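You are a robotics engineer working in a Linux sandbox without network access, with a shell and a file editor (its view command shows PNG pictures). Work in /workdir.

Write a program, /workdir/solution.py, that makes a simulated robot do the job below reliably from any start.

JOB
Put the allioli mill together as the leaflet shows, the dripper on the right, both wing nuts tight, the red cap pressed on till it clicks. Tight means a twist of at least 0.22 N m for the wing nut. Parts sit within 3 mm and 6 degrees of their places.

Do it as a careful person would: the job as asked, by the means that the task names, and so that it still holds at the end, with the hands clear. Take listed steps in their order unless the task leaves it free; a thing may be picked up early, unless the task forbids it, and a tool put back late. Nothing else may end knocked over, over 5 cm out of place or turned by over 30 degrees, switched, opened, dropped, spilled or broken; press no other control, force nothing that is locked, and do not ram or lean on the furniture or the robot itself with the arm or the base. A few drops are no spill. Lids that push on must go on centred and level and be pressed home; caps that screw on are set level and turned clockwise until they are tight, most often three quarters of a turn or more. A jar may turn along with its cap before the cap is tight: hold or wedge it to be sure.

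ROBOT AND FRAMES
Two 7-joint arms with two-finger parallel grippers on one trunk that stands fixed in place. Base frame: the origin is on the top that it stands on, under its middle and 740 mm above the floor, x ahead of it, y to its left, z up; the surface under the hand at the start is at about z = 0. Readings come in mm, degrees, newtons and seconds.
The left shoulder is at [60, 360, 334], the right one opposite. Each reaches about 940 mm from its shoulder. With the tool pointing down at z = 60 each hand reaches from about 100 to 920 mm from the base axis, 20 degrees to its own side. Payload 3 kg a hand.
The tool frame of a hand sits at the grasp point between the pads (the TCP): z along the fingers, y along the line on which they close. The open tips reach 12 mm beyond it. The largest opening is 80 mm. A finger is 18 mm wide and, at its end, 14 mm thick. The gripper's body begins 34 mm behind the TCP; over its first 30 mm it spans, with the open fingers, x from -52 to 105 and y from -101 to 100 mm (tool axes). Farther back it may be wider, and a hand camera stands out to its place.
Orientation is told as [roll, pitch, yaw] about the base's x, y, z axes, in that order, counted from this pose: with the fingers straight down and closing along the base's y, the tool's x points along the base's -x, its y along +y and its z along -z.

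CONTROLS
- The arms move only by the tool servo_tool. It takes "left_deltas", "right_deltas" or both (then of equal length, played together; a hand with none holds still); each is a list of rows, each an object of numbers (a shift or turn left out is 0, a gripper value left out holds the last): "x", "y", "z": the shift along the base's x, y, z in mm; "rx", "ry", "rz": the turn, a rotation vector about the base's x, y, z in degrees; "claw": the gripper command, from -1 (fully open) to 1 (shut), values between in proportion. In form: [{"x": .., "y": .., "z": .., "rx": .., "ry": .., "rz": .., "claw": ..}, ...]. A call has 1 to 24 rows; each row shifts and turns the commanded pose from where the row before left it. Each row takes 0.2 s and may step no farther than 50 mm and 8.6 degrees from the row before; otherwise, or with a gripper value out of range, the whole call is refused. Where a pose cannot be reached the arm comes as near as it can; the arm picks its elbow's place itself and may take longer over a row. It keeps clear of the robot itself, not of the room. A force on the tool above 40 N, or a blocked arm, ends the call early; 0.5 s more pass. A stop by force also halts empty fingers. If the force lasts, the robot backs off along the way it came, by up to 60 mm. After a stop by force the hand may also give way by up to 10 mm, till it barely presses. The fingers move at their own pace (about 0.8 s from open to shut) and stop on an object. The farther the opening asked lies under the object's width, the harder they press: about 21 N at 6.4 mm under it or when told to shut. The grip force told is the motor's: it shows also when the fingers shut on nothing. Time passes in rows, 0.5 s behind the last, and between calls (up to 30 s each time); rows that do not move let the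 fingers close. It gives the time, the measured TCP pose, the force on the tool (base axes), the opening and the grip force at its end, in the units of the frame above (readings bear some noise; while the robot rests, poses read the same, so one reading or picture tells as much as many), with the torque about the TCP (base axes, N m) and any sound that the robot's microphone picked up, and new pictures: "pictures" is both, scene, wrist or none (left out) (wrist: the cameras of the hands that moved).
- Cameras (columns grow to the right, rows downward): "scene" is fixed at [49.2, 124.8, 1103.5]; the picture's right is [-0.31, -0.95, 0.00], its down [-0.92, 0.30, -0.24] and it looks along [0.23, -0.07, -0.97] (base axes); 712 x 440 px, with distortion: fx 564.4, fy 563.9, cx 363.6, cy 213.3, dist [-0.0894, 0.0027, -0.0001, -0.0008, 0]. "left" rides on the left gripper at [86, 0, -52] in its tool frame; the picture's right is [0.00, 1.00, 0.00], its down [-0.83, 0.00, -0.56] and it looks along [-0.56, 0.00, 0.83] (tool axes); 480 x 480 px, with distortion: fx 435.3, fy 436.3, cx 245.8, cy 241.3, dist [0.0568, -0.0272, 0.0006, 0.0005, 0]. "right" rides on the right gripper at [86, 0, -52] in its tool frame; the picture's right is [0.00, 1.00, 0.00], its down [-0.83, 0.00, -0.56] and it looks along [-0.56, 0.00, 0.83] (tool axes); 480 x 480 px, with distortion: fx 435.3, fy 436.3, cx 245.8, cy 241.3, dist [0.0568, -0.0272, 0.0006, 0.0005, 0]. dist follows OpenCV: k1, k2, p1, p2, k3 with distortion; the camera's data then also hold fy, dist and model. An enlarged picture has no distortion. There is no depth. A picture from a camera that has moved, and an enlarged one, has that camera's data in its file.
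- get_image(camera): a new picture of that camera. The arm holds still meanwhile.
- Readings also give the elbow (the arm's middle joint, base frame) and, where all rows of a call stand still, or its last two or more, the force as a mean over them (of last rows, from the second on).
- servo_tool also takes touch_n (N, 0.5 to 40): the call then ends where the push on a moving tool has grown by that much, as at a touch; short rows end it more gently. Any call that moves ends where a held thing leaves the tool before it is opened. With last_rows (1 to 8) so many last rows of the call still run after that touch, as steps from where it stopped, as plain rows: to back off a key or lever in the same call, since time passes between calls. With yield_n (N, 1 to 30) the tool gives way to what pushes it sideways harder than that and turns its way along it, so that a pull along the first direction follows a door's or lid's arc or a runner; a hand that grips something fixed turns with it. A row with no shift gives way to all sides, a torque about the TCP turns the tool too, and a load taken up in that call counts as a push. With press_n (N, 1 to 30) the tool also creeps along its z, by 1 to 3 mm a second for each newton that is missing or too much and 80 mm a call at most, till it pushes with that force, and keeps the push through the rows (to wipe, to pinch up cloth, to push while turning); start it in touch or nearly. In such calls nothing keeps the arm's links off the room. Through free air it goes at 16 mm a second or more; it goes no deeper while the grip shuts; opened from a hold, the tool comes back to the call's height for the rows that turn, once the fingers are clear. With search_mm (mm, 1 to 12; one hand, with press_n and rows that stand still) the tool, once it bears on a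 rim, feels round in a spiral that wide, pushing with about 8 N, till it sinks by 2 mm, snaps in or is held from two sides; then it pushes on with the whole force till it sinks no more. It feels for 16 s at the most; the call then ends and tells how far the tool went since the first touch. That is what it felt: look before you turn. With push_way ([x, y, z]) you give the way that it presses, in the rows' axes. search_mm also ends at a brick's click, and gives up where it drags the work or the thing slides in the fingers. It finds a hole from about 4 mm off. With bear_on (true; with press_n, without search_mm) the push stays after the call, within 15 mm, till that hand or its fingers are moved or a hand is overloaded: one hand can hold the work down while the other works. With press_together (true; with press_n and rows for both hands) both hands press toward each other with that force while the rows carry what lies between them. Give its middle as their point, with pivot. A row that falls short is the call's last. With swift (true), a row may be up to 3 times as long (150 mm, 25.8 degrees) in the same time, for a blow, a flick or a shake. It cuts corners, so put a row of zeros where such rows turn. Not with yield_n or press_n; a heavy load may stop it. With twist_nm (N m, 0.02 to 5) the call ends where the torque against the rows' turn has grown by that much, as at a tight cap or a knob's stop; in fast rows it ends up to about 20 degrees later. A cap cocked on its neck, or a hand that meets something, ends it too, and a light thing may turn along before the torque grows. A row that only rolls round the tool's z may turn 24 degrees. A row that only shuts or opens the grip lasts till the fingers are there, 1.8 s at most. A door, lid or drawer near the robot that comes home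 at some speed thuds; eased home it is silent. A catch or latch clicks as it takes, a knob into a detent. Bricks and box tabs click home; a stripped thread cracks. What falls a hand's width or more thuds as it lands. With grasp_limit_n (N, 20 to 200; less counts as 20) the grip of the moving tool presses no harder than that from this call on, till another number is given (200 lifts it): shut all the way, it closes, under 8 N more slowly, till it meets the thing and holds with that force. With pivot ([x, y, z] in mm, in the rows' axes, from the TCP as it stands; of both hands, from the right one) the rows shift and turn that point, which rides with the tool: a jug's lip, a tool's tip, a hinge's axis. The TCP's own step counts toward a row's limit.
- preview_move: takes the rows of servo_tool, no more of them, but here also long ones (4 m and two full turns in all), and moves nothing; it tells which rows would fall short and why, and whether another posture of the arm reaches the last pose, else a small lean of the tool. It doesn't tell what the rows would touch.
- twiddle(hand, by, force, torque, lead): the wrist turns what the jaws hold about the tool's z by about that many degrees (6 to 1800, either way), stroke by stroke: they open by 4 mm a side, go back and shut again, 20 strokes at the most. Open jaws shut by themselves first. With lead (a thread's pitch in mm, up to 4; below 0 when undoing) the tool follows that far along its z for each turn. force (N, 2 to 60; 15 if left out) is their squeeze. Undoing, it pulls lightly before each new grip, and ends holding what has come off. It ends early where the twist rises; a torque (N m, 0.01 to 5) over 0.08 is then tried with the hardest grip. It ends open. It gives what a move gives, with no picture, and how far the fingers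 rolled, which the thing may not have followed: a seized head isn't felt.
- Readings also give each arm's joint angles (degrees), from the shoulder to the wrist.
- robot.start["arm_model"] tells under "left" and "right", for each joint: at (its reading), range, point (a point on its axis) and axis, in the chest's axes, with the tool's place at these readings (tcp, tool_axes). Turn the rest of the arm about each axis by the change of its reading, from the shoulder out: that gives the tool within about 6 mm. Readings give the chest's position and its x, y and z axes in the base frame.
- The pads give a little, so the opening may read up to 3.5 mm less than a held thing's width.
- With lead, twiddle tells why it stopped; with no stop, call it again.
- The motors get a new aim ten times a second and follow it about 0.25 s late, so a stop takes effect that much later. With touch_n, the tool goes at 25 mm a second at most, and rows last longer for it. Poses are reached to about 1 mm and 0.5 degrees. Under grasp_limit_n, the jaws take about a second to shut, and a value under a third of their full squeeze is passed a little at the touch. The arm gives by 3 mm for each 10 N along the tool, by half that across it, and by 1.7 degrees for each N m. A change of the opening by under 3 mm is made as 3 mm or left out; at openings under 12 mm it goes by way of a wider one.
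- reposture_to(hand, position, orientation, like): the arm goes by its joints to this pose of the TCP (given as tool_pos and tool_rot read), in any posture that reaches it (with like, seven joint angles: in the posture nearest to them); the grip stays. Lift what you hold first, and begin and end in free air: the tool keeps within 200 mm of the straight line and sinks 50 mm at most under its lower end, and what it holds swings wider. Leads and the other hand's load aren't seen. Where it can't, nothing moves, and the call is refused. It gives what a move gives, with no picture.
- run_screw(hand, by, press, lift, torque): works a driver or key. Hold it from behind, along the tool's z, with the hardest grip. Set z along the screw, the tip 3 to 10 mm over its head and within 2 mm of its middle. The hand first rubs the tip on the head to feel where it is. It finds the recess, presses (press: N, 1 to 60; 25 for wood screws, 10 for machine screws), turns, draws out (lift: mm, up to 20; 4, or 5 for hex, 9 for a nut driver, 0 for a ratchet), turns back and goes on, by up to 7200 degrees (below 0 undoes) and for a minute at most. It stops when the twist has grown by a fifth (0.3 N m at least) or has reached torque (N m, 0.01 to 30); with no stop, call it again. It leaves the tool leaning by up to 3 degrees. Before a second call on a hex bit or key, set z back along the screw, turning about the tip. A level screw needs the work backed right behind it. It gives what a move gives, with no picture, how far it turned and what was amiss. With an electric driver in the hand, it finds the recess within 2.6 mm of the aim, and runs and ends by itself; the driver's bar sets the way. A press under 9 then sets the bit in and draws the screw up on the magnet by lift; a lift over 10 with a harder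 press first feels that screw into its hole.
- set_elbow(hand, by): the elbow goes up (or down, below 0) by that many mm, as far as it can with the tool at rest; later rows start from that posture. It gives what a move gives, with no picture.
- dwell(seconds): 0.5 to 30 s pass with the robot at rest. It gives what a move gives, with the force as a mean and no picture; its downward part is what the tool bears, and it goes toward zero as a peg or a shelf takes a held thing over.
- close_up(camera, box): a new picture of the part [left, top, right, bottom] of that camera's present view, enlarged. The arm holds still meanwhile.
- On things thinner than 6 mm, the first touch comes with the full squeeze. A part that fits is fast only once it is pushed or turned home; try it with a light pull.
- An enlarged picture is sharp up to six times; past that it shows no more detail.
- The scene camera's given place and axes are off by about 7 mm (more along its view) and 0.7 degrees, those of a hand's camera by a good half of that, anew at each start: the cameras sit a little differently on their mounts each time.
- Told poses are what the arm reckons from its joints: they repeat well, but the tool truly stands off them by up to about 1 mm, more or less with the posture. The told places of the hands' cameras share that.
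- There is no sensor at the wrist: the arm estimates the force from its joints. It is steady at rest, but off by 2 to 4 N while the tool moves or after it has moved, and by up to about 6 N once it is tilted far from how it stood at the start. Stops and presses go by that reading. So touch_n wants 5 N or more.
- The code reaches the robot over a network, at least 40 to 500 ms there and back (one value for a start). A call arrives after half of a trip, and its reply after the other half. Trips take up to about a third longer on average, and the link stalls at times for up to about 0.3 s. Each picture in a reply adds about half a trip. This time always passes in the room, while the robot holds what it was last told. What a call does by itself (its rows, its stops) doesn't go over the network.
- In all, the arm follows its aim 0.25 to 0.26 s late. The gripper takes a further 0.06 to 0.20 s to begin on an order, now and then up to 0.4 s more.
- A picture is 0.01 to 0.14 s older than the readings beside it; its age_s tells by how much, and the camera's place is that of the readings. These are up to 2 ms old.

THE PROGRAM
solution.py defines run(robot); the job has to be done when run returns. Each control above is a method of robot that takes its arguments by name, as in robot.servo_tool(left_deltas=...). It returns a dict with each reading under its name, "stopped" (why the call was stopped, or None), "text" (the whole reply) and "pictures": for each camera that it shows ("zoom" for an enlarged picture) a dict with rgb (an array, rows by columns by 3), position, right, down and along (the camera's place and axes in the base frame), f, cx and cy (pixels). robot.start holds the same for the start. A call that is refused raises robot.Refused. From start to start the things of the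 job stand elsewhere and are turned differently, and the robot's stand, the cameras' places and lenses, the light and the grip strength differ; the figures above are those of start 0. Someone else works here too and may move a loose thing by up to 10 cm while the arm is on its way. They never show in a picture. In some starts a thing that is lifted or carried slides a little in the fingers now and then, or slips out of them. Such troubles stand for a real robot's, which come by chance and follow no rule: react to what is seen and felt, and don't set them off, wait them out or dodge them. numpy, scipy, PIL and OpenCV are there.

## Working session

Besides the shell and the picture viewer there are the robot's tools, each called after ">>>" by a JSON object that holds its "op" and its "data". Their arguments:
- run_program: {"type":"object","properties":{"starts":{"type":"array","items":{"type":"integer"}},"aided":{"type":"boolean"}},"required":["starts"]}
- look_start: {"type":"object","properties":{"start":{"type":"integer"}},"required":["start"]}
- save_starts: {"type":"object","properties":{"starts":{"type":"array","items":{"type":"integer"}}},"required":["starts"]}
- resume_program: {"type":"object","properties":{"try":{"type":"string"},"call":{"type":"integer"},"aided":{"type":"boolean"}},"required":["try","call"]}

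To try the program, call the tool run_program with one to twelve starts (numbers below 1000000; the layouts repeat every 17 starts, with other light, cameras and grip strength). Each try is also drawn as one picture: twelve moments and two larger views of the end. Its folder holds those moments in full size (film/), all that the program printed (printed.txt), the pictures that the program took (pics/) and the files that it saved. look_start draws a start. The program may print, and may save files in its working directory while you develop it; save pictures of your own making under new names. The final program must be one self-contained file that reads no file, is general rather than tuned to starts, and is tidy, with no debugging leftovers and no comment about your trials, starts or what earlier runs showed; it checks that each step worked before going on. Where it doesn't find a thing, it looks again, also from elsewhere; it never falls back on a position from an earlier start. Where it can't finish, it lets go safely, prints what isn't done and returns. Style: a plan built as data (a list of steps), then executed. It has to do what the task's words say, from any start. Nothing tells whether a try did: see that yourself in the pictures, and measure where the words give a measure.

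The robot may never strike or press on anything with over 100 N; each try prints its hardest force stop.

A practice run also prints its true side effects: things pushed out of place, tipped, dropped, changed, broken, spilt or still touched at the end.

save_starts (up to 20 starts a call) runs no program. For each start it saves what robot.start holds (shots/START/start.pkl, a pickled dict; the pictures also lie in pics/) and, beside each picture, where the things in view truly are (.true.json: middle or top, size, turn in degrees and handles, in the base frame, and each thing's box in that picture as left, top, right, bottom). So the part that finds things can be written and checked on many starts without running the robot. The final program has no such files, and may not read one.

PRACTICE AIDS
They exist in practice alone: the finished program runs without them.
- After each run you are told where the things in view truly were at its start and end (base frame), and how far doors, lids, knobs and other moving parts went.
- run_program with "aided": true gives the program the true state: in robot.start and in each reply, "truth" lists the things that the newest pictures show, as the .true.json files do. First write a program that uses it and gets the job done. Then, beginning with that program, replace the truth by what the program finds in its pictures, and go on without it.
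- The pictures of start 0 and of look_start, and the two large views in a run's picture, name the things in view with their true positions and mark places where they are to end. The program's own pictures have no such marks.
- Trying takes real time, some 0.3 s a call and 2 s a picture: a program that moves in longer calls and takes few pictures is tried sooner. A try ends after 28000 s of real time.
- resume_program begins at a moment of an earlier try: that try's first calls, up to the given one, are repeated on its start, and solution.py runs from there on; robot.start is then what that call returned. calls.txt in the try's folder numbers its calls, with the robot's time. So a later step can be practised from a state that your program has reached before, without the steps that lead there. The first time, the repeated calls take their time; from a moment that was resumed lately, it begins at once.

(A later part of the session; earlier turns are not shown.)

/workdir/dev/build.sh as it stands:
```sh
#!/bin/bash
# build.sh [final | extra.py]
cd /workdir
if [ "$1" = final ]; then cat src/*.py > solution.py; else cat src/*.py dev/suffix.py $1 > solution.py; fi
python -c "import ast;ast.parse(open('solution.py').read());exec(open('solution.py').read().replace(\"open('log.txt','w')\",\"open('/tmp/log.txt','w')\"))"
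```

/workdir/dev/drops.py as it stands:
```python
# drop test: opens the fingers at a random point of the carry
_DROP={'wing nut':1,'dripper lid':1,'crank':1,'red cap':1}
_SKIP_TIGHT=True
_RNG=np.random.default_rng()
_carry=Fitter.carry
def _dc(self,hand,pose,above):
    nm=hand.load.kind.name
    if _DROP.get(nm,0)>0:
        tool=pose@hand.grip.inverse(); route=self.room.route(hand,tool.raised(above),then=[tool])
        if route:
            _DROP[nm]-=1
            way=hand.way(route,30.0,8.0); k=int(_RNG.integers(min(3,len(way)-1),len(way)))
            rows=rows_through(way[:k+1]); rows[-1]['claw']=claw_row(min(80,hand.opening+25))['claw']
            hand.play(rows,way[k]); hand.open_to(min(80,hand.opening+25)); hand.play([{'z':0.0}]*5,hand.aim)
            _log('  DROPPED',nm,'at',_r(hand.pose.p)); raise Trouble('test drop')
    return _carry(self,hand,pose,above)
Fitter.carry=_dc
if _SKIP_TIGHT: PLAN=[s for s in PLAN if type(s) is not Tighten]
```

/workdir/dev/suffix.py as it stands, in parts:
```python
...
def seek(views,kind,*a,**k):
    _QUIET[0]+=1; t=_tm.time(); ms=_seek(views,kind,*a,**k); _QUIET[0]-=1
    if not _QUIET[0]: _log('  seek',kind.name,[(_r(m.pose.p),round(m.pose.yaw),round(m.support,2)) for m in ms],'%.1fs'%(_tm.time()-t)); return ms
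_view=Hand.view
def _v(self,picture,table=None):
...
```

```bash
cd /workdir && sed -n 300,600p src/70_skills.py
```

```text
        route = self.room.route(hand, tool.raised(above), then=[tool])
        if route:
            hand.move(*route, step=30.0)
        return bool(route)

    def put_down(self, hand, pose):
        """Stands the held thing at that pose; tells whether the arm could get there."""
        thing = hand.load
        if not self.carry(hand, pose, max(0.0, thing.kind.sunk) + LOOK_GAP):
            return False
        hand.feel(pose.raised(-0.5) @ hand.grip.inverse(), 2.0, force=6.0)
        self.let_go(hand, pose)
        thing.lost = bool(thing.kind.lying)
        return True

    def let_go(self, hand, pose):
        """Opens the fingers on a thing that rests at that pose and draws back."""
        hand.load.pose, hand.load = pose, None
        hand.open_to(hand.grasp.opening)
        hand.move(backed_off(hand.aim, 15), step=7.5)
        hand.move(backed_off(hand.aim, HOVER - 15), step=25.0)

    def free_spots(self, hand, fitting_hand):
        """Yields (cost, pose on the table from which the held thing can be taken properly), the best first."""
        thing, offers = hand.load, []
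        pinch = thing.kind.pinches[0]
        next_grasps = [Grasp(thing, fitting_hand, pinch, yaw, pinch.leans[0])
                       for yaw in pinch.yaws or range(0, 360, 45)]
        for x, y in product(range(-160, 181, 20), range(-400, 401, 25)):
            place = self.base.pose.p * (1, 1, 0) + (x, y, 0)
            cost = (3 * strain(fitting_hand, Pose(place + 15 * UP, tool_axes(0)))
                    + thing.pose.gap(Pose(place))[0] / 500)
            if cost < 2.5 and self.room.clearance(place[None], [thing], 50) >= 50:
                for swing in range(0, 360, 30):
                    pose = Pose.upright(*place, thing.pose.yaw + swing)
                    tool = pose @ hand.grip.inverse()
                    offers.append((cost + 2 * strain(hand, tool) + hand.aim.gap(tool)[1] / 400, pose))

        def surcharge(pose):
            room = self.room.hand_room(hand, pose @ hand.grip.inverse(), hand.grasp.opening, [thing])
            cost = crowding(min(room, self.room.clearance(pose(bulk_points(thing.kind)), [thing], 40) / 2))
            return cost if cost == np.inf else cost + min(
                2 * strain(fitting_hand, grasp.tool_at(pose))
                + crowding(self.room.hand_room(fitting_hand, grasp.tool_at(pose), grasp.opening, [thing]))
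                for grasp in next_grasps)

        return cheapest(offers, surcharge)

    def set_aside(self, hand, fitting_hand):
        """Puts the held thing down where it is easy to take."""
        if not any(self.put_down(hand, pose) for _, pose in islice(self.free_spots(hand, fitting_hand), 20)):
            raise Trouble('there is no free spot for the %s' % hand.load.kind.name)

    def fetch(self, kind, fitting_hand):
        """Returns the hand that now holds a loose thing of that kind the way that it is fitted."""
        for _ in range(6):
            for hand in self.hands.values():
                if hand.load and hand.load.kind.lying and serves(hand.grasp, fitting_hand):
                    self.turn_up(hand)
                if hand.load and serves(hand.grasp, fitting_hand):
                    return hand
                if hand.load:
                    self.set_aside(hand, fitting_hand)
            self.pick(self.hover(self.locate(kind, fitting_hand), fitting_hand))
        raise Trouble('the %s cannot be taken upright' % kind.name)

    # ---- fitting

    def under(self, step):
        return self.fitted[step.onto] if step.onto else self.base

    def seat_of(self, step):
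        """Where the step's part belongs, given where the part under it is."""
        return self.under(step).pose @ Pose(step.at)

    def bring(self, step, hand):
        """Carries the part to just above its seat; returns the part's turn against the seat."""
        seat, offers = self.seat_of(step), []
        for swing in range(0, 360, 15 if step.twirl < np.inf else step.kind.period):
            tool = seat.spun(swing) @ hand.grip.inverse()
            askew = abs(wrap(hand_yaw(tool) - self.base.pose.yaw - step.facing))
            twirl = step.twirl if swing % (step.kind.period or 360) else 0
            offers.append((2 * strain(hand, tool) + askew / 30 + twirl, (swing, tool)))
        touching, opening = [hand.load, self.fitted.get(step.onto)], hand.grasp.opening
        offers = cheapest(offers, lambda option: crowding(self.room.hand_room(hand, option[1], opening, touching)))
        for _, (swing, _) in islice(offers, 8):
            if self.carry(hand, seat.spun(swing), step.depth + LOOK_GAP):
                return swing
        raise Trouble('the seat of the %s is out of reach' % step.kind.name)

    def aim(self, step, hand, swing):
        """Measures part and seat in one picture; returns the tool's pose that seats the part."""
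        views, under = self.study_load(hand), self.under(step)
        blockers = self.room.blockers(under.pose.p, [under, hand.load])
        match = fit_turned(views, under.kind, under.pose, (1, 1, 0, 0, 0, 3 if under.kind is BEATER else 0),
                           blockers + [(hand.load.kind.shape, hand.pose @ hand.grip)])
        if match.support > FOUND:
            under.pose = match.pose
        return self.seat_of(step).spun(swing) @ hand.grip.inverse()

    def insert(self, step, hand):
        """Lowers the held part onto its seat, feeling round for the way in where it bears on a rim."""
        self.unfold(hand)
        swing = self.bring(step, hand)
        for _ in range(3):
            goal = self.aim(step, hand, swing)
            hand.clicked = False
            hand.move(goal.raised(step.depth + 3), step=6.0)
            hand.settle(goal.raised(step.depth + 3))
            if step.depth < 30 or not hand.feel(goal.raised(15), 4.0, force=6.0):
                hand.feel(goal.raised(-2.5), 2.0, force=6.0)
            print('   short %.1f' % (hand.pose.p[2] - goal.p[2]))
            for seconds, search in ((1.0, {}), (0.4, {'search_mm': 3})):
                if hand.pose.p[2] > goal.p[2] + step.slack and hand.has_grip():
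                    hand.press(10, seconds, **search)
            if not hand.has_grip():
                raise Trouble('the %s has slipped out' % step.kind.name)
            if hand.pose.p[2] < goal.p[2] + step.slack:
                if hand.pose.gap(goal)[1] > 1.5:
                    hand.move(Pose(hand.aim.p, goal.R))
                return
            hand.move(hand.aim.raised(goal.p[2] + step.depth + LOOK_GAP - hand.aim.p[2]), step=6.0)
        raise Trouble('the %s does not go into its place' % step.kind.name)

    def measure(self, hand, thing):
        """The pose of a thing on the mill, seen by the hand above it."""
        views, blockers = [hand.look()], self.room.blockers(thing.pose.p, [thing])
        spread = np.array([1.5, 1.5, 2, 2, 3, 6 if thing.kind.period else 0])
        match = fit_turned(views, thing.kind, thing.pose, spread, blockers)
        if match.support < FOUND + 0.2:
            match = best_of([match, fit_turned(views, thing.kind, thing.pose, 3 * spread, blockers)])
        if match.support < FOUND:
            raise Trouble('the %s is not seen in its place' % thing.kind.name)
        return match.pose

    def mount(self, step):
        """Fetches a part, fits it and checks how it sits."""
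        hand = self.fetch(step.kind, self.hands[step.hand])
        thing = hand.load
        thing.seat = self.seat_of(step)
        self.insert(step, hand)
        if step.finish:
            step.finish(self, step, hand)
        seat = self.seat_of(step)
        self.let_go(hand, seat.spun((hand.pose @ hand.grip).yaw - seat.yaw) if thing.kind is NUT else seat)
        pose = self.measure(hand, thing)
        print('   CHECK', np.round(pose.p - seat.p, 1), round(pose.tilt, 1), round(wrap(pose.yaw - self.base.pose.yaw), 1))
        if pose.gap(seat)[0] > 3 or pose.tilt > step.tilt:
            thing.pose = pose
            raise Trouble('the %s does not sit properly' % step.name)
        thing.loose, self.fitted[step.name] = False, thing

    def press_home(self, step, hand):
        hand.press(15, 2)

    def click_on(self, step, hand):
        """Presses, ever harder, until the click is heard."""
        for force in (15, 22, 30):
            hand.press(force, 2)
            if hand.clicked:
                return
        raise Trouble('the %s does not click' % step.name)

    def line_up(self, step):
        """Turns the crank, and the beater with it, until it lies along the bridge."""
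        hand, crank = self.hands[step.hand], self.fitted[step.crank]
        grasp = hand.grasp = Grasp(crank, hand, CRANK.pinches[0], 180)
        for _ in range(3):
            hand.open_to(grasp.opening)
            hand.move(backed_off(grasp.tool, HOVER), step=20.0)
            crank.pose = self.measure(hand, crank)
            error = wrap(self.base.pose.yaw - crank.pose.yaw)
            print('   CHECK crank', round(error, 1), round(crank.pose.tilt, 1))
            if abs(error) < 2.5:
                return
            hand.move(backed_off(grasp.tool, HOVER))
            if hand.feel(grasp.tool, 5.0):
                raise Trouble('the fingers met something beside the crank')
            hand.open_to(0)
            for angle in (error + np.sign(error) * CRANK_PLAY, error):
                hand.move(grasp.tool_at(crank.pose.spun(angle)))
            crank.pose = crank.pose.spun(error)
        raise Trouble('the crank does not line up')

    def tighten(self, step):
        """Runs a wing nut down in half turns, the fingers standing round its boss and driving the wings."""
        hand, nut = self.hands[step.hand], self.fitted[step.nut]
        centre = nut.pose.p * (1, 1, 0) + (BRIDGE_TOP + 17) * UP
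        middle = -hand.wrist_turn(Pose(centre, tool_axes(0)))

        def at(yaw):
            return Pose(centre, tool_axes(middle + yaw))

        first = wrap(self.measure(hand, nut).yaw - middle - 50, 180) + 50
        hand.roll(NUT_FREE, at(first).raised(30), 8.0)
        if hand.feel(at(first), 5.0):
            raise Trouble('the fingers met something beside the wing nut')
        for start in [first] + [90 + WING_LAG / 2] * 19:
            hand.roll(NUT_FREE, at(start), 23.0)
            if self.drive_wings(hand, at(-90 - WING_LAG / 2)):
                break
        else:
            raise Trouble('the wing nut does not get tight')
        nut.pose = Pose.upright(*centre[:2], BRIDGE_TOP, hand_yaw(hand.pose) + WING_LAG)
        hand.roll(NUT_FREE, hand.aim.spun(-10), 10.0)
        hand.move(hand.aim.raised(HOVER), step=15.0)
        pose = self.measure(hand, nut)
        print('   CHECK', np.round(pose.p - nut.pose.p, 1), round(pose.tilt, 1))
        if pose.p[2] > nut.pose.p[2] + 2:
            raise Trouble('the wing nut is not down on the bridge')
        nut.pose = nut.pose.spun(pose.yaw - nut.pose.yaw)

    def drive_wings(self, hand, end):
        """One stroke. Where it meets resistance it goes on in small steps; tells whether the nut is tight."""
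        if hand.roll(NUT_DRIVE, end, 12.0, twist_nm=NUT_STOP):
            for pose in hand.glide(hand.aim, end, 5.0, 4.0):
                hand.play(rows_through([hand.aim, pose]), pose)
                if hand.twist() > NUT_TIGHT:
                    return True
        return False

    # ---- mishaps

    def perform(self, action, step):
        """Carries a step out, starting it over where something goes wrong."""
        for attempt in range(ATTEMPTS):
            try:
                if attempt:
                    self.recover()
                return action(self, step)
            except self.mishaps as mishap:
                print('%s: %s' % (step.name, mishap))
        raise Trouble('gave up at the step "%s"' % step.name)

    def recover(self):
        """Notes a part that has slipped out, and draws the hands back from what they may touch."""
        for hand in self.hands.values():
            if hand.load:
                hand.open_to(0)
                if hand.has_grip():
                    hand.feel(hand.aim.raised(LIFT), 4.0, force=15.0)
                    continue
                hand.load.pose = Pose(hand.pose.p * (1, 1, 0))
                hand.load.lost, hand.load = True, None
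            if hand.grasp and hand.pose.p[2] < SAFE_HEIGHT and not self.room.is_open(hand, hand.aim, hand.aim):
                hand.open_to(max(hand.opening, hand.grasp.opening))
                hand.move(backed_off(hand.aim, HOVER), step=15.0)

    def stand_down(self):
        """Puts back whatever is still held and takes both hands away from the mill."""
        for hand in self.hands.values():
            for move in (self.put_back, self.lay_down, lambda hand: self.retire(hand, hand.berth)):
                try:
                    move(hand)
                except self.mishaps as mishap:
                    print(mishap)

    def put_back(self, hand):
        if hand.load:
            self.put_down(hand, hand.load.pose)

    def lay_down(self, hand):
        """Lowers what is still held until it bears on something, and lets go."""
        if hand.load:
            hand.feel(hand.aim.raised(-hand.aim.p[2]), 4.0, force=6.0)
            self.let_go(hand, hand.pose @ hand.grip)
```

```bash
cd /workdir && dev/build.sh dev/drops.py && echo ok
```

```text
ok
```

>>> {"op": "run_program", "data": {"starts": [127], "aided": true}}

```text
start 127: the program ran to its end; ended at 172 s after 124 calls; force stops 0; side effects: none; picture: runs/032_start127/film.png
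truly, at the start (base frame, mm): small yellow mortar middle [320.0, 205.0, 31.0], turned -103.0 degrees; splash ring middle [245.0, 347.0, 13.0], turned -91.0 degrees; mill bridge middle [435.0, 234.0, 21.0], turned -91.0 degrees; amber oil dripper middle [417.0, -241.0, 47.0], turned -95.0 degrees; dripper lid middle [330.0, -176.0, 12.0], turned -108.0 degrees; beater middle [410.0, -325.0, 97.0], turned -95.0 degrees; green crank middle [280.0, -377.0, 20.0], turned -99.0 degrees; wing nut middle [255.0, -190.0, 11.0], turned -77.0 degrees; wing nut middle [421.0, -157.0, 11.0], turned -54.0 degrees; red hub cap middle [284.0, -267.0, 9.0], turned -109.0 degrees; allioli mill leaflet middle [612.0, 41.0, 133.0], turned -94.0 degrees; bridge rest middle [435.0, 234.0, 7.0], turned -91.0 degrees; beater holder middle [413.0, -285.0, 49.0], turned -95.0 degrees
truly, at the end (base frame, mm): small yellow mortar middle [300.0, 0.0, 49.0], turned -117.0 degrees; splash ring middle [301.0, 0.0, 86.0], turned -137.0 degrees; mill bridge middle [300.0, 0.0, 113.0], turned -90.0 degrees; amber oil dripper middle [417.0, -241.0, 47.0], turned -95.0 degrees; dripper lid middle [330.0, -176.0, 12.0], turned -108.0 degrees; beater middle [410.0, -325.0, 97.0], turned -95.0 degrees; green crank middle [280.0, -377.0, 20.0], turned -99.0 degrees; wing nut middle [255.0, -190.0, 11.0], turned -77.0 degrees; wing nut middle [342.0, 0.0, 110.0], turned -136.0 degrees; red hub cap middle [284.0, -267.0, 9.0], turned -109.0 degrees; beater holder middle [413.0, -285.0, 49.0], turned -95.0 degrees
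left wing nut: test drop
self,thing,view); _QUIET[0]-=1; _N[0]+=1; k=part_of(thing.kind)
                                  ~~~~~~~~~^^^^^^^^^^^^^^^^^
  File "solution.py", line 1248, in identify
    for match in seek([view], kind, view.camera.p, 330, height, is_free=self.vacancy(kind))]
                 ~~~~^^^^^^^^^^^^^^^^^^^^^^^^^^^^^^^^^^^^^^^^^^^^^^^^^^^^^^^^^^^^^^^^^^^^^^
TypeError: 'NoneType' object is not iterable
```

```bash
cd /workdir && python - <<'E'
s=open('dev/suffix.py').read()
s=s.replace("'%.1fs'%(_tm.time()-t)); return ms","'%.1fs'%(_tm.time()-t))\n    return ms")
open('dev/suffix.py','w').write(s)
E
tail -30 runs/032_start127/log.txt | cut -c1-250; cat dev/resume.sh; cat dev/brief.sh
```

```text
         ~~~~^^^^^^^^^^^^^
  File "solution.py", line 1719, in run
    fitter.perform(ACTIONS[type(step)], step)
    ~~~~~~~~~~~~~~^^^^^^^^^^^^^^^^^^^^^^^^^^^
  File "solution.py", line 1809, in _pf
    _log('>>',step.name); _dump(self,step.name); r=_perform(self,action,step)
                                                   ~~~~~~~~^^^^^^^^^^^^^^^^^^
  File "solution.py", line 1646, in perform
    return action(self, step)
  File "solution.py", line 1554, in mount
    hand = self.fetch(step.kind, self.hands[step.hand])
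  File "solution.py", line 1480, in fetch
    self.pick(self.hover(self.locate(kind, fitting_hand), fitting_hand))
                         ~~~~~~~~~~~^^^^^^^^^^^^^^^^^^^^
  File "solution.py", line 1285, in locate
    self.refresh(hand, view)
    ~~~~~~~~~~~~^^^^^^^^^^^^
  File "solution.py", line 1270, in refresh
    self.search(thing, hand, view)
    ~~~~~~~~~~~^^^^^^^^^^^^^^^^^^^
  File "solution.py", line 1257, in search
    found = self.identify(thing, view)
  File "solution.py", line 1825, in _idf
    t=_tm.time(); _QUIET[0]+=1; r=_identify(self,thing,view); _QUIET[0]-=1; _N[0]+=1; k=part_of(thing.kind)
                                  ~~~~~~~~~^^^^^^^^^^^^^^^^^
  File "solution.py", line 1248, in identify
    for match in seek([view], kind, view.camera.p, 330, height, is_free=self.vacancy(kind))]
                 ~~~~^^^^^^^^^^^^^^^^^^^^^^^^^^^^^^^^^^^^^^^^^^^^^^^^^^^^^^^^^^^^^^^^^^^^^^
TypeError: 'NoneType' object is not iterable

#!/bin/bash
# resume.sh RUN step_name [last_step_name] [extra.py]: builds solution.py to go on from that step; prints try and call
cd /workdir; d=$(ls -d runs/$1*|head -1); s=$d/state_$2.txt
{ echo "_STATE=$(cat $s)"; echo "Fitter.survey=lambda self:_restore(self,_STATE)"; echo "_names=[s.name.replace(' ','_') for s in PLAN]; _FULL=PLAN; PLAN=PLAN[_names.index('$2'):_names.index('${3:-red_cap}')+1]"; [ -n "$4" ] && cat $4; } > /tmp/resume_extra.py
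dev/build.sh /tmp/resume_extra.py; echo "try $(basename $d) call $(python -c "import numpy as np;print(eval(open('$s').read())['call'])")"
#!/bin/bash
# brief.sh run from-call to-call : log without the routine refresh fits
cd /workdir/runs/$1*; python - "$2" "${3:-9999}" <<'P'
import sys,re,os
a,b=int(sys.argv[1]),int(sys.argv[2]); W=int(os.environ.get('W',200)); L=[l.rstrip() for l in open('log.txt')]
out=[]; calls={}
for l in L:
    m=re.match(r'\[\s*(\d+)',l)
    if m and ' fit f' in l: calls[m.group(1)]=calls.get(m.group(1),0)+1
c=0
for l in L:
    m=re.match(r'\[\s*(\d+)',l); c=int(m.group(1)) if m else c
    if not a<=c<=b: continue
    if ' fit f' in l and calls[m.group(1)]>3 and float(re.search(r'sup (\S+)',l).group(1))>0.6: continue
    if re.search(r'servo . [1-9] +\[',l) and 'STOP' not in l and not os.environ.get('ALL'): continue
    print(re.sub(r' +',' ',l.replace(', ',','))[:W])
P
```

View /workdir/runs/032_start127/film.png

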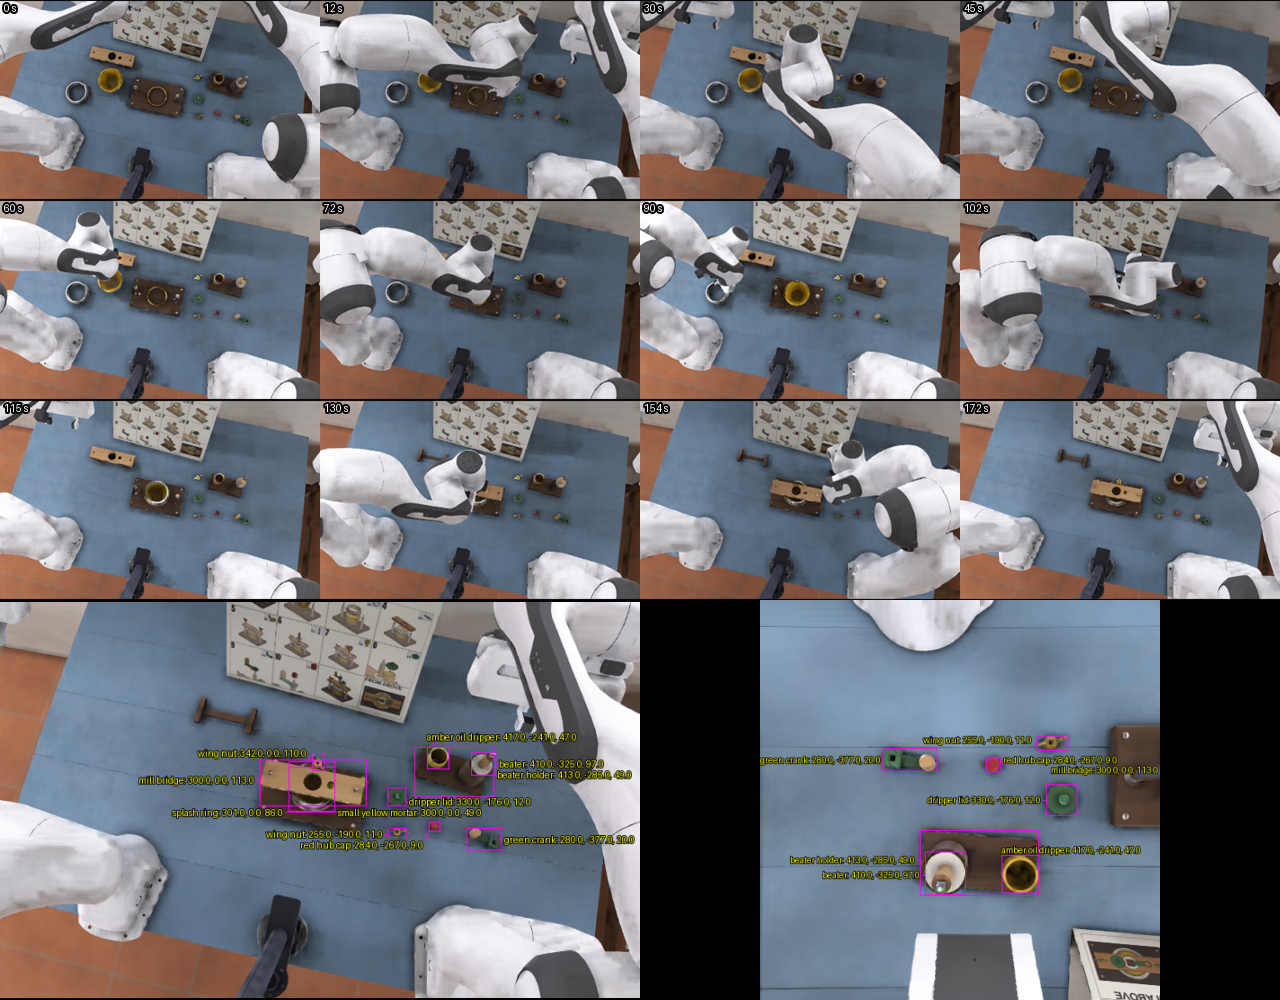

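```bash
cd /workdir && dev/build.sh dev/drops.py && echo ok
```

```text
ok
```

>>> {"op": "run_program", "data": {"starts": [127,128,129], "aided": true}}

```text
start 127: the program ran to its end; ended at 282 s after 191 calls; force stops 0; side effects: none; picture: runs/033_start127/film.png
truly, at the start (base frame, mm): small yellow mortar middle [320.0, 205.0, 31.0], turned -103.0 degrees; splash ring middle [245.0, 347.0, 13.0], turned -91.0 degrees; mill bridge middle [435.0, 234.0, 21.0], turned -91.0 degrees; amber oil dripper middle [417.0, -241.0, 47.0], turned -95.0 degrees; dripper lid middle [330.0, -176.0, 12.0], turned -108.0 degrees; beater middle [410.0, -325.0, 97.0], turned -95.0 degrees; green crank middle [280.0, -377.0, 20.0], turned -99.0 degrees; wing nut middle [255.0, -190.0, 11.0], turned -77.0 degrees; wing nut middle [421.0, -157.0, 11.0], turned -54.0 degrees; red hub cap middle [284.0, -267.0, 9.0], turned -109.0 degrees; allioli mill leaflet middle [612.0, 41.0, 133.0], turned -94.0 degrees; bridge rest middle [435.0, 234.0, 7.0], turned -91.0 degrees; beater holder middle [413.0, -285.0, 49.0], turned -95.0 degrees
truly, at the end (base frame, mm): small yellow mortar middle [300.0, 0.0, 49.0], turned -117.0 degrees; splash ring middle [300.0, 0.0, 86.0], turned -137.0 degrees; mill bridge middle [300.0, 0.0, 113.0], turned -90.0 degrees; amber oil dripper middle [417.0, -241.0, 47.0], turned -95.0 degrees; dripper lid middle [330.0, -176.0, 12.0], turned -108.0 degrees; beater middle [410.0, -325.0, 97.0], turned -95.0 degrees; green crank middle [280.0, -377.0, 20.0], turned -99.0 degrees; wing nut middle [300.0, 85.0, 137.0], turned -15.0 degrees; wing nut middle [379.0, -75.0, 11.0], turned -97.0 degrees; red hub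 cap middle [284.0, -267.0, 9.0], turned -109.0 degrees
left wing nut: test drop
right wing nut: the wing nut is out of reach
right wing nut: the wing nut is out of reach
right wing nut: the wing nut is out of reach
right wing nut: the wing nut is out of reach
right wing nut: the wing nut is out of reach
right wing nut: the wing nut is out of reach
right wing nut: the wing nut is out of reach
gave up at the step "right wing nut"
Not done: right wing nut, beater, dripper, dripper lid, crank, red cap, crank to the left

start 128: the program ran to its end; ended at 671 s after 421 calls; force stops 0; side effects: none; picture: runs/033_start128/film.png
truly, at the start (base frame, mm): mill bridge middle [515.0, 276.0, 21.0], turned -57.0 degrees; amber oil dripper middle [402.0, -226.0, 47.0], turned -88.0 degrees; dripper lid middle [314.0, -263.0, 12.0], turned -92.0 degrees; beater middle [405.0, -311.0, 97.0], turned -88.0 degrees; green crank middle [315.0, -346.0, 20.0], turned -138.0 degrees; wing nut middle [237.0, -179.0, 11.0], turned -76.0 degrees; red hub cap middle [242.0, -339.0, 9.0], turned -80.0 degrees; bridge rest middle [515.0, 276.0, 7.0], turned -57.0 degrees; allioli mill leaflet middle [585.0, -91.0, 133.0], turned -82.0 degrees; beater holder middle [404.0, -271.0, 49.0], turned -88.0 degrees
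truly, at the end (base frame, mm): small yellow mortar middle [300.0, 0.0, 49.0], turned -100.0 degrees; splash ring middle [301.0, -1.0, 86.0], turned -127.0 degrees; mill bridge middle [300.0, 1.0, 113.0], turned -90.0 degrees; amber oil dripper middle [300.0, -34.0, 129.0], turned -58.0 degrees; dripper lid middle [300.0, -34.0, 165.0], turned 164.0 degrees; beater middle [300.0, 1.0, 119.0], turned -90.0 degrees; green crank middle [299.0, 27.0, 198.0], turned -90.0 degrees; wing nut middle [300.0, -85.0, 137.0], turned 165.0 degrees; wing nut middle [300.0, 85.0, 137.0], turned -165.0 degrees; red hub cap middle [204.0, -428.0, 9.0], turned -20.0 degrees
left wing nut: test drop
dripper lid: test drop
crank: test drop
red cap: test drop
red cap: there is no free spot for the red cap
red cap: there is no free spot for the red cap
red cap: there is no free spot for the red cap
red cap: there is no free spot for the red cap
red cap: there is no free spot for the red cap
red cap: there is no free spot for the red cap
gave up at the step "red cap"
Not done: red cap, crank to the left

start 129: the program ran to its end; ended at 632 s after 430 calls; force stops 0; side effects: none; picture: runs/033_start129/film.png
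truly, at the start (base frame, mm): small yellow mortar middle [241.0, 202.0, 31.0], turned -93.0 degrees; splash ring middle [381.0, 306.0, 13.0], turned -86.0 degrees; mill bridge middle [502.0, 280.0, 21.0], turned -81.0 degrees; amber oil dripper middle [411.0, -278.0, 47.0], turned -95.0 degrees; dripper lid middle [211.0, -174.0, 12.0], turned -89.0 degrees; beater middle [403.0, -363.0, 97.0], turned -95.0 degrees; green crank middle [195.0, -255.0, 20.0], turned -125.0 degrees; wing nut middle [139.0, -119.0, 11.0], turned -116.0 degrees; wing nut middle [287.0, -205.0, 11.0], turned -95.0 degrees; red hub cap middle [339.0, -193.0, 9.0], turned -127.0 degrees; beater holder middle [407.0, -323.0, 49.0], turned -95.0 degrees; bridge rest middle [502.0, 280.0, 7.0], turned -81.0 degrees; allioli mill leaflet middle [590.0, -54.0, 133.0], turned -88.0 degrees
truly, at the end (base frame, mm): small yellow mortar middle [300.0, 0.0, 49.0], turned -108.0 degrees; splash ring middle [301.0, -1.0, 86.0], turned -130.0 degrees; mill bridge middle [300.0, 0.0, 113.0], turned -90.0 degrees; amber oil dripper middle [301.0, -36.0, 129.0], turned -66.0 degrees; dripper lid middle [301.0, -35.0, 165.0], turned 80.0 degrees; beater middle [300.0, 0.0, 119.0], turned -90.0 degrees; green crank middle [219.0, 200.0, 20.0], turned -84.0 degrees; wing nut middle [300.0, -85.0, 137.0], turned -165.0 degrees; wing nut middle [300.0, 85.0, 137.0], turned -179.0 degrees; red hub cap middle [339.0, -193.0, 9.0], turned -127.0 degrees
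left wing nut: test drop
dripper lid: test drop
crank: test drop
crank: the seat of the crank is out of reach
crank: the seat of the crank is out of reach
crank: the seat of the crank is out of reach
crank: the seat of the crank is out of reach
crank: the seat of the crank is out of reach
crank: the seat of the crank is out of reach
gave up at the step "crank"
Not done: crank, red cap, crank to the left
```

```bash
cd /workdir && for s in 127 128 129; do echo == $s; grep -E ">>|DROPPED|identify|approach|TRUTH" runs/033_start$s/log.txt | grep -v -E "short|CHECK" | cut -c1-230 | awk '!seen[substr($0,12)]++' | tail -n +8 | head -48; done
```

```text
== 127
[110   154]  approach ('wing nut', 'right', None, 'pinch', 0, 'yaw', -234, 'lean', 0, 'open', np.float64(31.0), 'room 11.2 strain 0.00') 2.1s
[123   169]   DROPPED wing nut at [375.1, -67.8, 165.8]
[123   169] >> left wing nut: test drop
[124   171]   TRUTH []
[127   174]   identify i047 wing nut (None, [378.7, -77.1, 0.0], 81, 0, 0.91) 5s true [([255.0, -190.0, 11.0], 0.0, -77.0, 0), ([379.0, -75.0, 11.0], 0.0, -97.0, 0)]
[128   174]   identify i048 wing nut (None, [379.7, -77.0, 0.0], 82, 0, 0.86) 6s true [([255.0, -190.0, 11.0], 0.0, -77.0, 0), ([379.0, -75.0, 11.0], 0.0, -97.0, 0)]
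[132   195]  approach ('wing nut', 'left', None, 'pinch', 0, 'yaw', -63, 'lean', 0, 'open', np.float64(31.0), 'room 17.4 strain 0.41') 5.5s
[155   234]  approach ('wing nut', 'right', None, 'pinch', 0, 'yaw', -151, 'lean', 0, 'open', np.float64(31.0), 'room 22.3 strain 0.00') 4.3s
[159   238]  approach ('wing nut', 'right', None, 'pinch', 0, 'yaw', -160, 'lean', 0, 'open', np.float64(31.0), 'room 16.9 strain 0.00') 2.8s
[181   264] >> right wing nut
[184   268] >> right wing nut: the wing nut is out of reach
[190   268] >> gave up at the step "right wing nut"
[191   282] >> Not done: right wing nut, beater, dripper, dripper lid, crank, red cap, crank to the left
== 128
[110   159]  approach ('wing nut', 'left', None, 'pinch', 0, 'yaw', -75, 'lean', 0, 'open', np.float64(31.0), 'room 18.4 strain 0.35') 3.1s
[120   173]   DROPPED wing nut at [320.6, -156.3, 105.7]
[120   173] >> left wing nut: test drop
[121   174]   TRUTH []
[125   181]   identify i048 wing nut (None, [315.3, -156.2, 0.0], 140, 0, 0.85) 6s true [([189.0, -125.0, 11.0], 0.0, -78.0, 0), ([316.0, -158.0, 11.0], 0.0, -40.0, 0)]
[126   181]   identify i049 wing nut (None, [315.4, -155.8, 0.0], 139, 0, 0.93) 5s true [([189.0, -125.0, 11.0], 0.0, -78.0, 0), ([316.0, -158.0, 11.0], 0.0, -40.0, 0)]
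[129   196]  approach ('wing nut', 'right', None, 'pinch', 0, 'yaw', -236, 'lean', 0, 'open', np.float64(79.0), 'room 7.7 strain 1.76') 3.4s
[148   219] >> right wing nut
[155   232]  approach ('wing nut', 'left', None, 'pinch', 2, 'yaw', 14, 'lean', 15, 'open', 51.4, 'room 6.7 strain 0.59') 3.8s
[175   269]  approach ('wing nut', 'right', None, 'pinch', 0, 'yaw', 87, 'lean', 0, 'open', np.float64(31.0), 'room 20.4 strain 0.34') 1.8s
[197   294] >> beater
[203   302]  approach ('beater', 'right', None, 'pinch', 0, 'yaw', 60, 'lean', 0, 'open', 38, 'room 8.0 strain 0.00') 1.7s
[220   327] >> dripper
[226   335]  approach ('dripper', 'right', None, 'pinch', 0, 'yaw', 60, 'lean', 0, 'open', 56, 'room 25.0 strain 0.00') 1.6s
[245   358] >> dripper lid
[251   367]  approach ('dripper lid', 'right', None, 'pinch', 0, 'yaw', 0, 'lean', 15, 'open', np.float64(29.0), 'room 10.0 strain 0.46') 1.4s
[261   379]   DROPPED dripper lid at [355.5, -296.5, 157.7]
[261   379] >> dripper lid: test drop
[265   383]   identify i133 dripper lid (None, [348.2, -295.9, 0.0], 0, 0, 0.95) 3s true [([349.0, -298.0, 12.0], 0.0, -91.0, 0)]
[266   383]   identify i134 dripper lid (None, [348.7, -295.4, 0.0], 0, 0, 0.96) 2s true [([349.0, -298.0, 12.0], 0.0, -91.0, 0)]
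[270   399]  approach ('dripper lid', 'left', None, 'pinch', 0, 'yaw', -165, 'lean', 15, 'open', np.float64(29.0), 'room 4.5 strain 0.85') 4.6s
[293   437]  approach ('dripper lid', 'right', None, 'pinch', 0, 'yaw', 15, 'lean', 0, 'open', np.float64(29.0), 'room 18.4 strain 0.00') 1.3s
[312   462] >> crank
[320   479]  approach ('crank', 'left', None, 'pinch', 1, 'yaw', -210, 'lean', 30, 'open', 35, 'room 18.4 strain 0.95') 4.3s
[332   498]   DROPPED crank at [365.4, 235.1, 221.5]
[332   498] >> crank: test drop
[337   506]   identify i155 crank None 5s true [([382.0, 210.0, 20.0], 0.0, -48.0, 0)]
[340   516]   identify i156 crank (None, [397.6, 192.6, 0.0], -48, 0, 0.92) 8s true [([382.0, 210.0, 20.0], 0.0, -48.0, 0)]
[341   516]   identify i157 crank (None, [397.8, 192.7, 0.0], -48, 0, 0.84) 10s true [([382.0, 210.0, 20.0], 0.0, -48.0, 0)]
[345   543]  approach ('crank', 'right', None, 'pinch', 0, 'yaw', -228, 'lean', 0, 'open', 38, 'room 10.9 strain 0.41') 4.7s
[366   575] >> red cap
[372   583]  approach ('red cap', 'right', None, 'pinch', 0, 'yaw', 30, 'lean', 42, 'open', np.float64(32.0), 'room 10.8 strain 0.00') 1.5s
[382   597]   DROPPED red cap at [387.3, -378.0, 130.1]
[382   597] >> red cap: test drop
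[383   599]   TRUTH [(' crank', [299.0, 27.0, 198.0], -90.0, 6), ('ub cap', [309.0, -434.0, 9.0], -80.0, 88)]
[386   601]   identify i172 red cap ((90, 0), [309.9, -432.5, 0.1], 7, 1, 0.85) 2s true [([309.0, -434.0, 9.0], -4.0, -80.0, 88)]
[387   601]   identify i173 red cap ((90, 0), [310.1, -432.2, 0.1], 7, 2, 0.88) 2s true [([309.0, -434.0, 9.0], -4.0, -80.0, 88)]
[391   614]  approach ('red cap', 'right', (90, 0), 'pinch', 0, 'yaw', -173, 'lean', -20, 'open', 34, 'room 18.5 strain 1.34') 3.1s
[392   614]   identify i177 red cap ((90, 0), [220.1, -427.0, 0.0], 3, 3, 0.95) 4s true [([221.0, -427.0, 9.0], -4.0, -83.0, 88)]
[393   614]   identify i178 red cap ((90, 0), [220.6, -426.8, 0.5], 4, 2, 0.96) 3s true [([221.0, -427.0, 9.0], -4.0, -83.0, 88)]
[397   631]  approach ('red cap', 'right', (90, 0), 'pinch', 1, 'yaw', 4, 'lean', 42, 'open', 34, 'room 21.4 strain 0.46') 3.4s
[405   640] >> red cap: there is no free spot for the red cap
[407   643]   TRUTH [(' crank', [299.0, 27.0, 198.0], -90.0, 6), ('ub cap', [221.0, -426.0, 33.0], -83.0, 88)]
[409   647]   TRUTH [(' crank', [299.0, 27.0, 198.0], -90.0, 6), ('ub cap', [221.0, -426.0, 45.0], -83.0, 88)]
[411   651]   TRUTH [(' crank', [299.0, 27.0, 198.0], -90.0, 6), ('ub cap', [220.0, -426.0, 57.0], -83.0, 88)]
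[413   655]   TRUTH [(' crank', [299.0, 27.0, 198.0], -90.0, 6), ('ub cap', [220.0, -426.0, 69.0], -83.0, 88)]
[415   659]   TRUTH [(' crank', [299.0, 27.0, 198.0], -90.0, 6), ('ub cap', [220.0, -426.0, 81.0], -83.0, 88)]
[415   659] >> gave up at the step "red cap"
== 129
[117   162]  approach ('wing nut', 'right', None, 'pinch', 1, 'yaw', 55, 'lean', 15, 'open', np.float64(33.0), 'room 16.4 strain 0.20') 1.6s
[130   177]   DROPPED wing nut at [287.9, -204.7, 69.0]
[130   177] >> left wing nut: test drop
[131   178]   TRUTH []
[134   182]   identify i047 wing nut (None, [287.3, -204.8, 0.0], 79, 0, 0.87) 2s true [([139.0, -119.0, 11.0], 0.0, -116.0, 0), ([286.0, -206.0, 11.0], 0.0, -102.0, 0)]
[135   182]   identify i048 wing nut (None, [287.9, -204.2, 0.0], 79, 0, 0.84) 8s true [([139.0, -119.0, 11.0], 0.0, -116.0, 0), ([286.0, -206.0, 11.0], 0.0, -102.0, 0)]
[138   195]  approach ('wing nut', 'right', None, 'pinch', 0, 'yaw', 64, 'lean', 15, 'open', np.float64(31.0), 'room 20.8 strain 0.39') 2.5s
[158   224]  approach ('wing nut', 'right', None, 'pinch', 0, 'yaw', -216, 'lean', 0, 'open', np.float64(31.0), 'room 17.7 strain 0.00') 2.3s
[177   247] >> right wing nut
[184   259]  approach ('wing nut', 'right', None, 'pinch', 1, 'yaw', 34, 'lean', 30, 'open', np.float64(56.0), 'room 13.9 strain 0.00') 3.0s
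[203   287]  approach ('wing nut', 'right', None, 'pinch', 0, 'yaw', 10, 'lean', 0, 'open', np.float64(31.0), 'room 18.5 strain 0.00') 1.5s
[220   306] >> beater
[226   314]  approach ('beater', 'right', None, 'pinch', 0, 'yaw', 45, 'lean', 0, 'open', 38, 'room 8.0 strain 0.00') 1.5s
[246   341] >> dripper
[252   349]  approach ('dripper', 'right', None, 'pinch', 0, 'yaw', 60, 'lean', 0, 'open', 56, 'room 25.0 strain 0.00') 1.3s
[273   374] >> dripper lid
[280   388]  approach ('dripper lid', 'left', None, 'pinch', 0, 'yaw', -90, 'lean', 15, 'open', np.float64(29.0), 'room 21.7 strain 0.33') 3.8s
[290   402]   DROPPED dripper lid at [227.9, -170.3, 97.7]
[290   402] >> dripper lid: test drop
[295   410]   identify i145 dripper lid (None, [222.2, -182.2, 0.0], 0, 0, 0.91) 2s true [([221.0, -183.0, 12.0], 0.0, -87.0, 0)]
[296   410]   identify i146 dripper lid (None, [222.3, -181.6, 0.0], 0, 0, 0.91) 4s true [([221.0, -183.0, 12.0], 0.0, -87.0, 0)]
[300   426]  approach ('dripper lid', 'left', None, 'pinch', 0, 'yaw', -90, 'lean', 0, 'open', np.float64(29.0), 'room 25.0 strain 0.37') 3.7s
[320   458]  approach ('dripper lid', 'right', None, 'pinch', 0, 'yaw', 15, 'lean', 0, 'open', np.float64(29.0), 'room 25.0 strain 0.00') 1.5s
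[343   486] >> crank
[349   494]  approach ('crank', 'right', None, 'pinch', 1, 'yaw', 0, 'lean', 42, 'open', 35, 'room 20.4 strain 0.00') 1.5s
[359   508]   DROPPED crank at [210.7, -233.7, 196.5]
[359   508] >> crank: test drop
[363   512]   identify i167 crank (None, [166.9, -281.3, 0.0], -117, 0, 0.86) 8s true [([176.0, -261.0, 20.0], 0.0, -115.0, 0)]
[364   512]   identify i168 crank (None, [167.0, -281.0, 0.0], -116, 0, 0.84) 9s true [([176.0, -261.0, 20.0], 0.0, -115.0, 0)]
[367   535]  approach ('crank', 'right', None, 'pinch', 1, 'yaw', 45, 'lean', 42, 'open', 35, 'room 13.7 strain 0.00') 2.8s
[386   569]  approach ('crank', 'right', None, 'pinch', 1, 'yaw', -225, 'lean', 0, 'open', 35, 'room 22.0 strain 0.55') 2.1s
[406   601]  approach ('crank', 'right', None, 'pinch', 0, 'yaw', -265, 'lean', 0, 'open', 38, 'room 20.2 strain 0.34') 1.7s
[412   608] >> crank: the seat of the crank is out of reach
[422   620] >> gave up at the step "crank"
[430   632] >> Not done: crank, red cap, crank to the left
```

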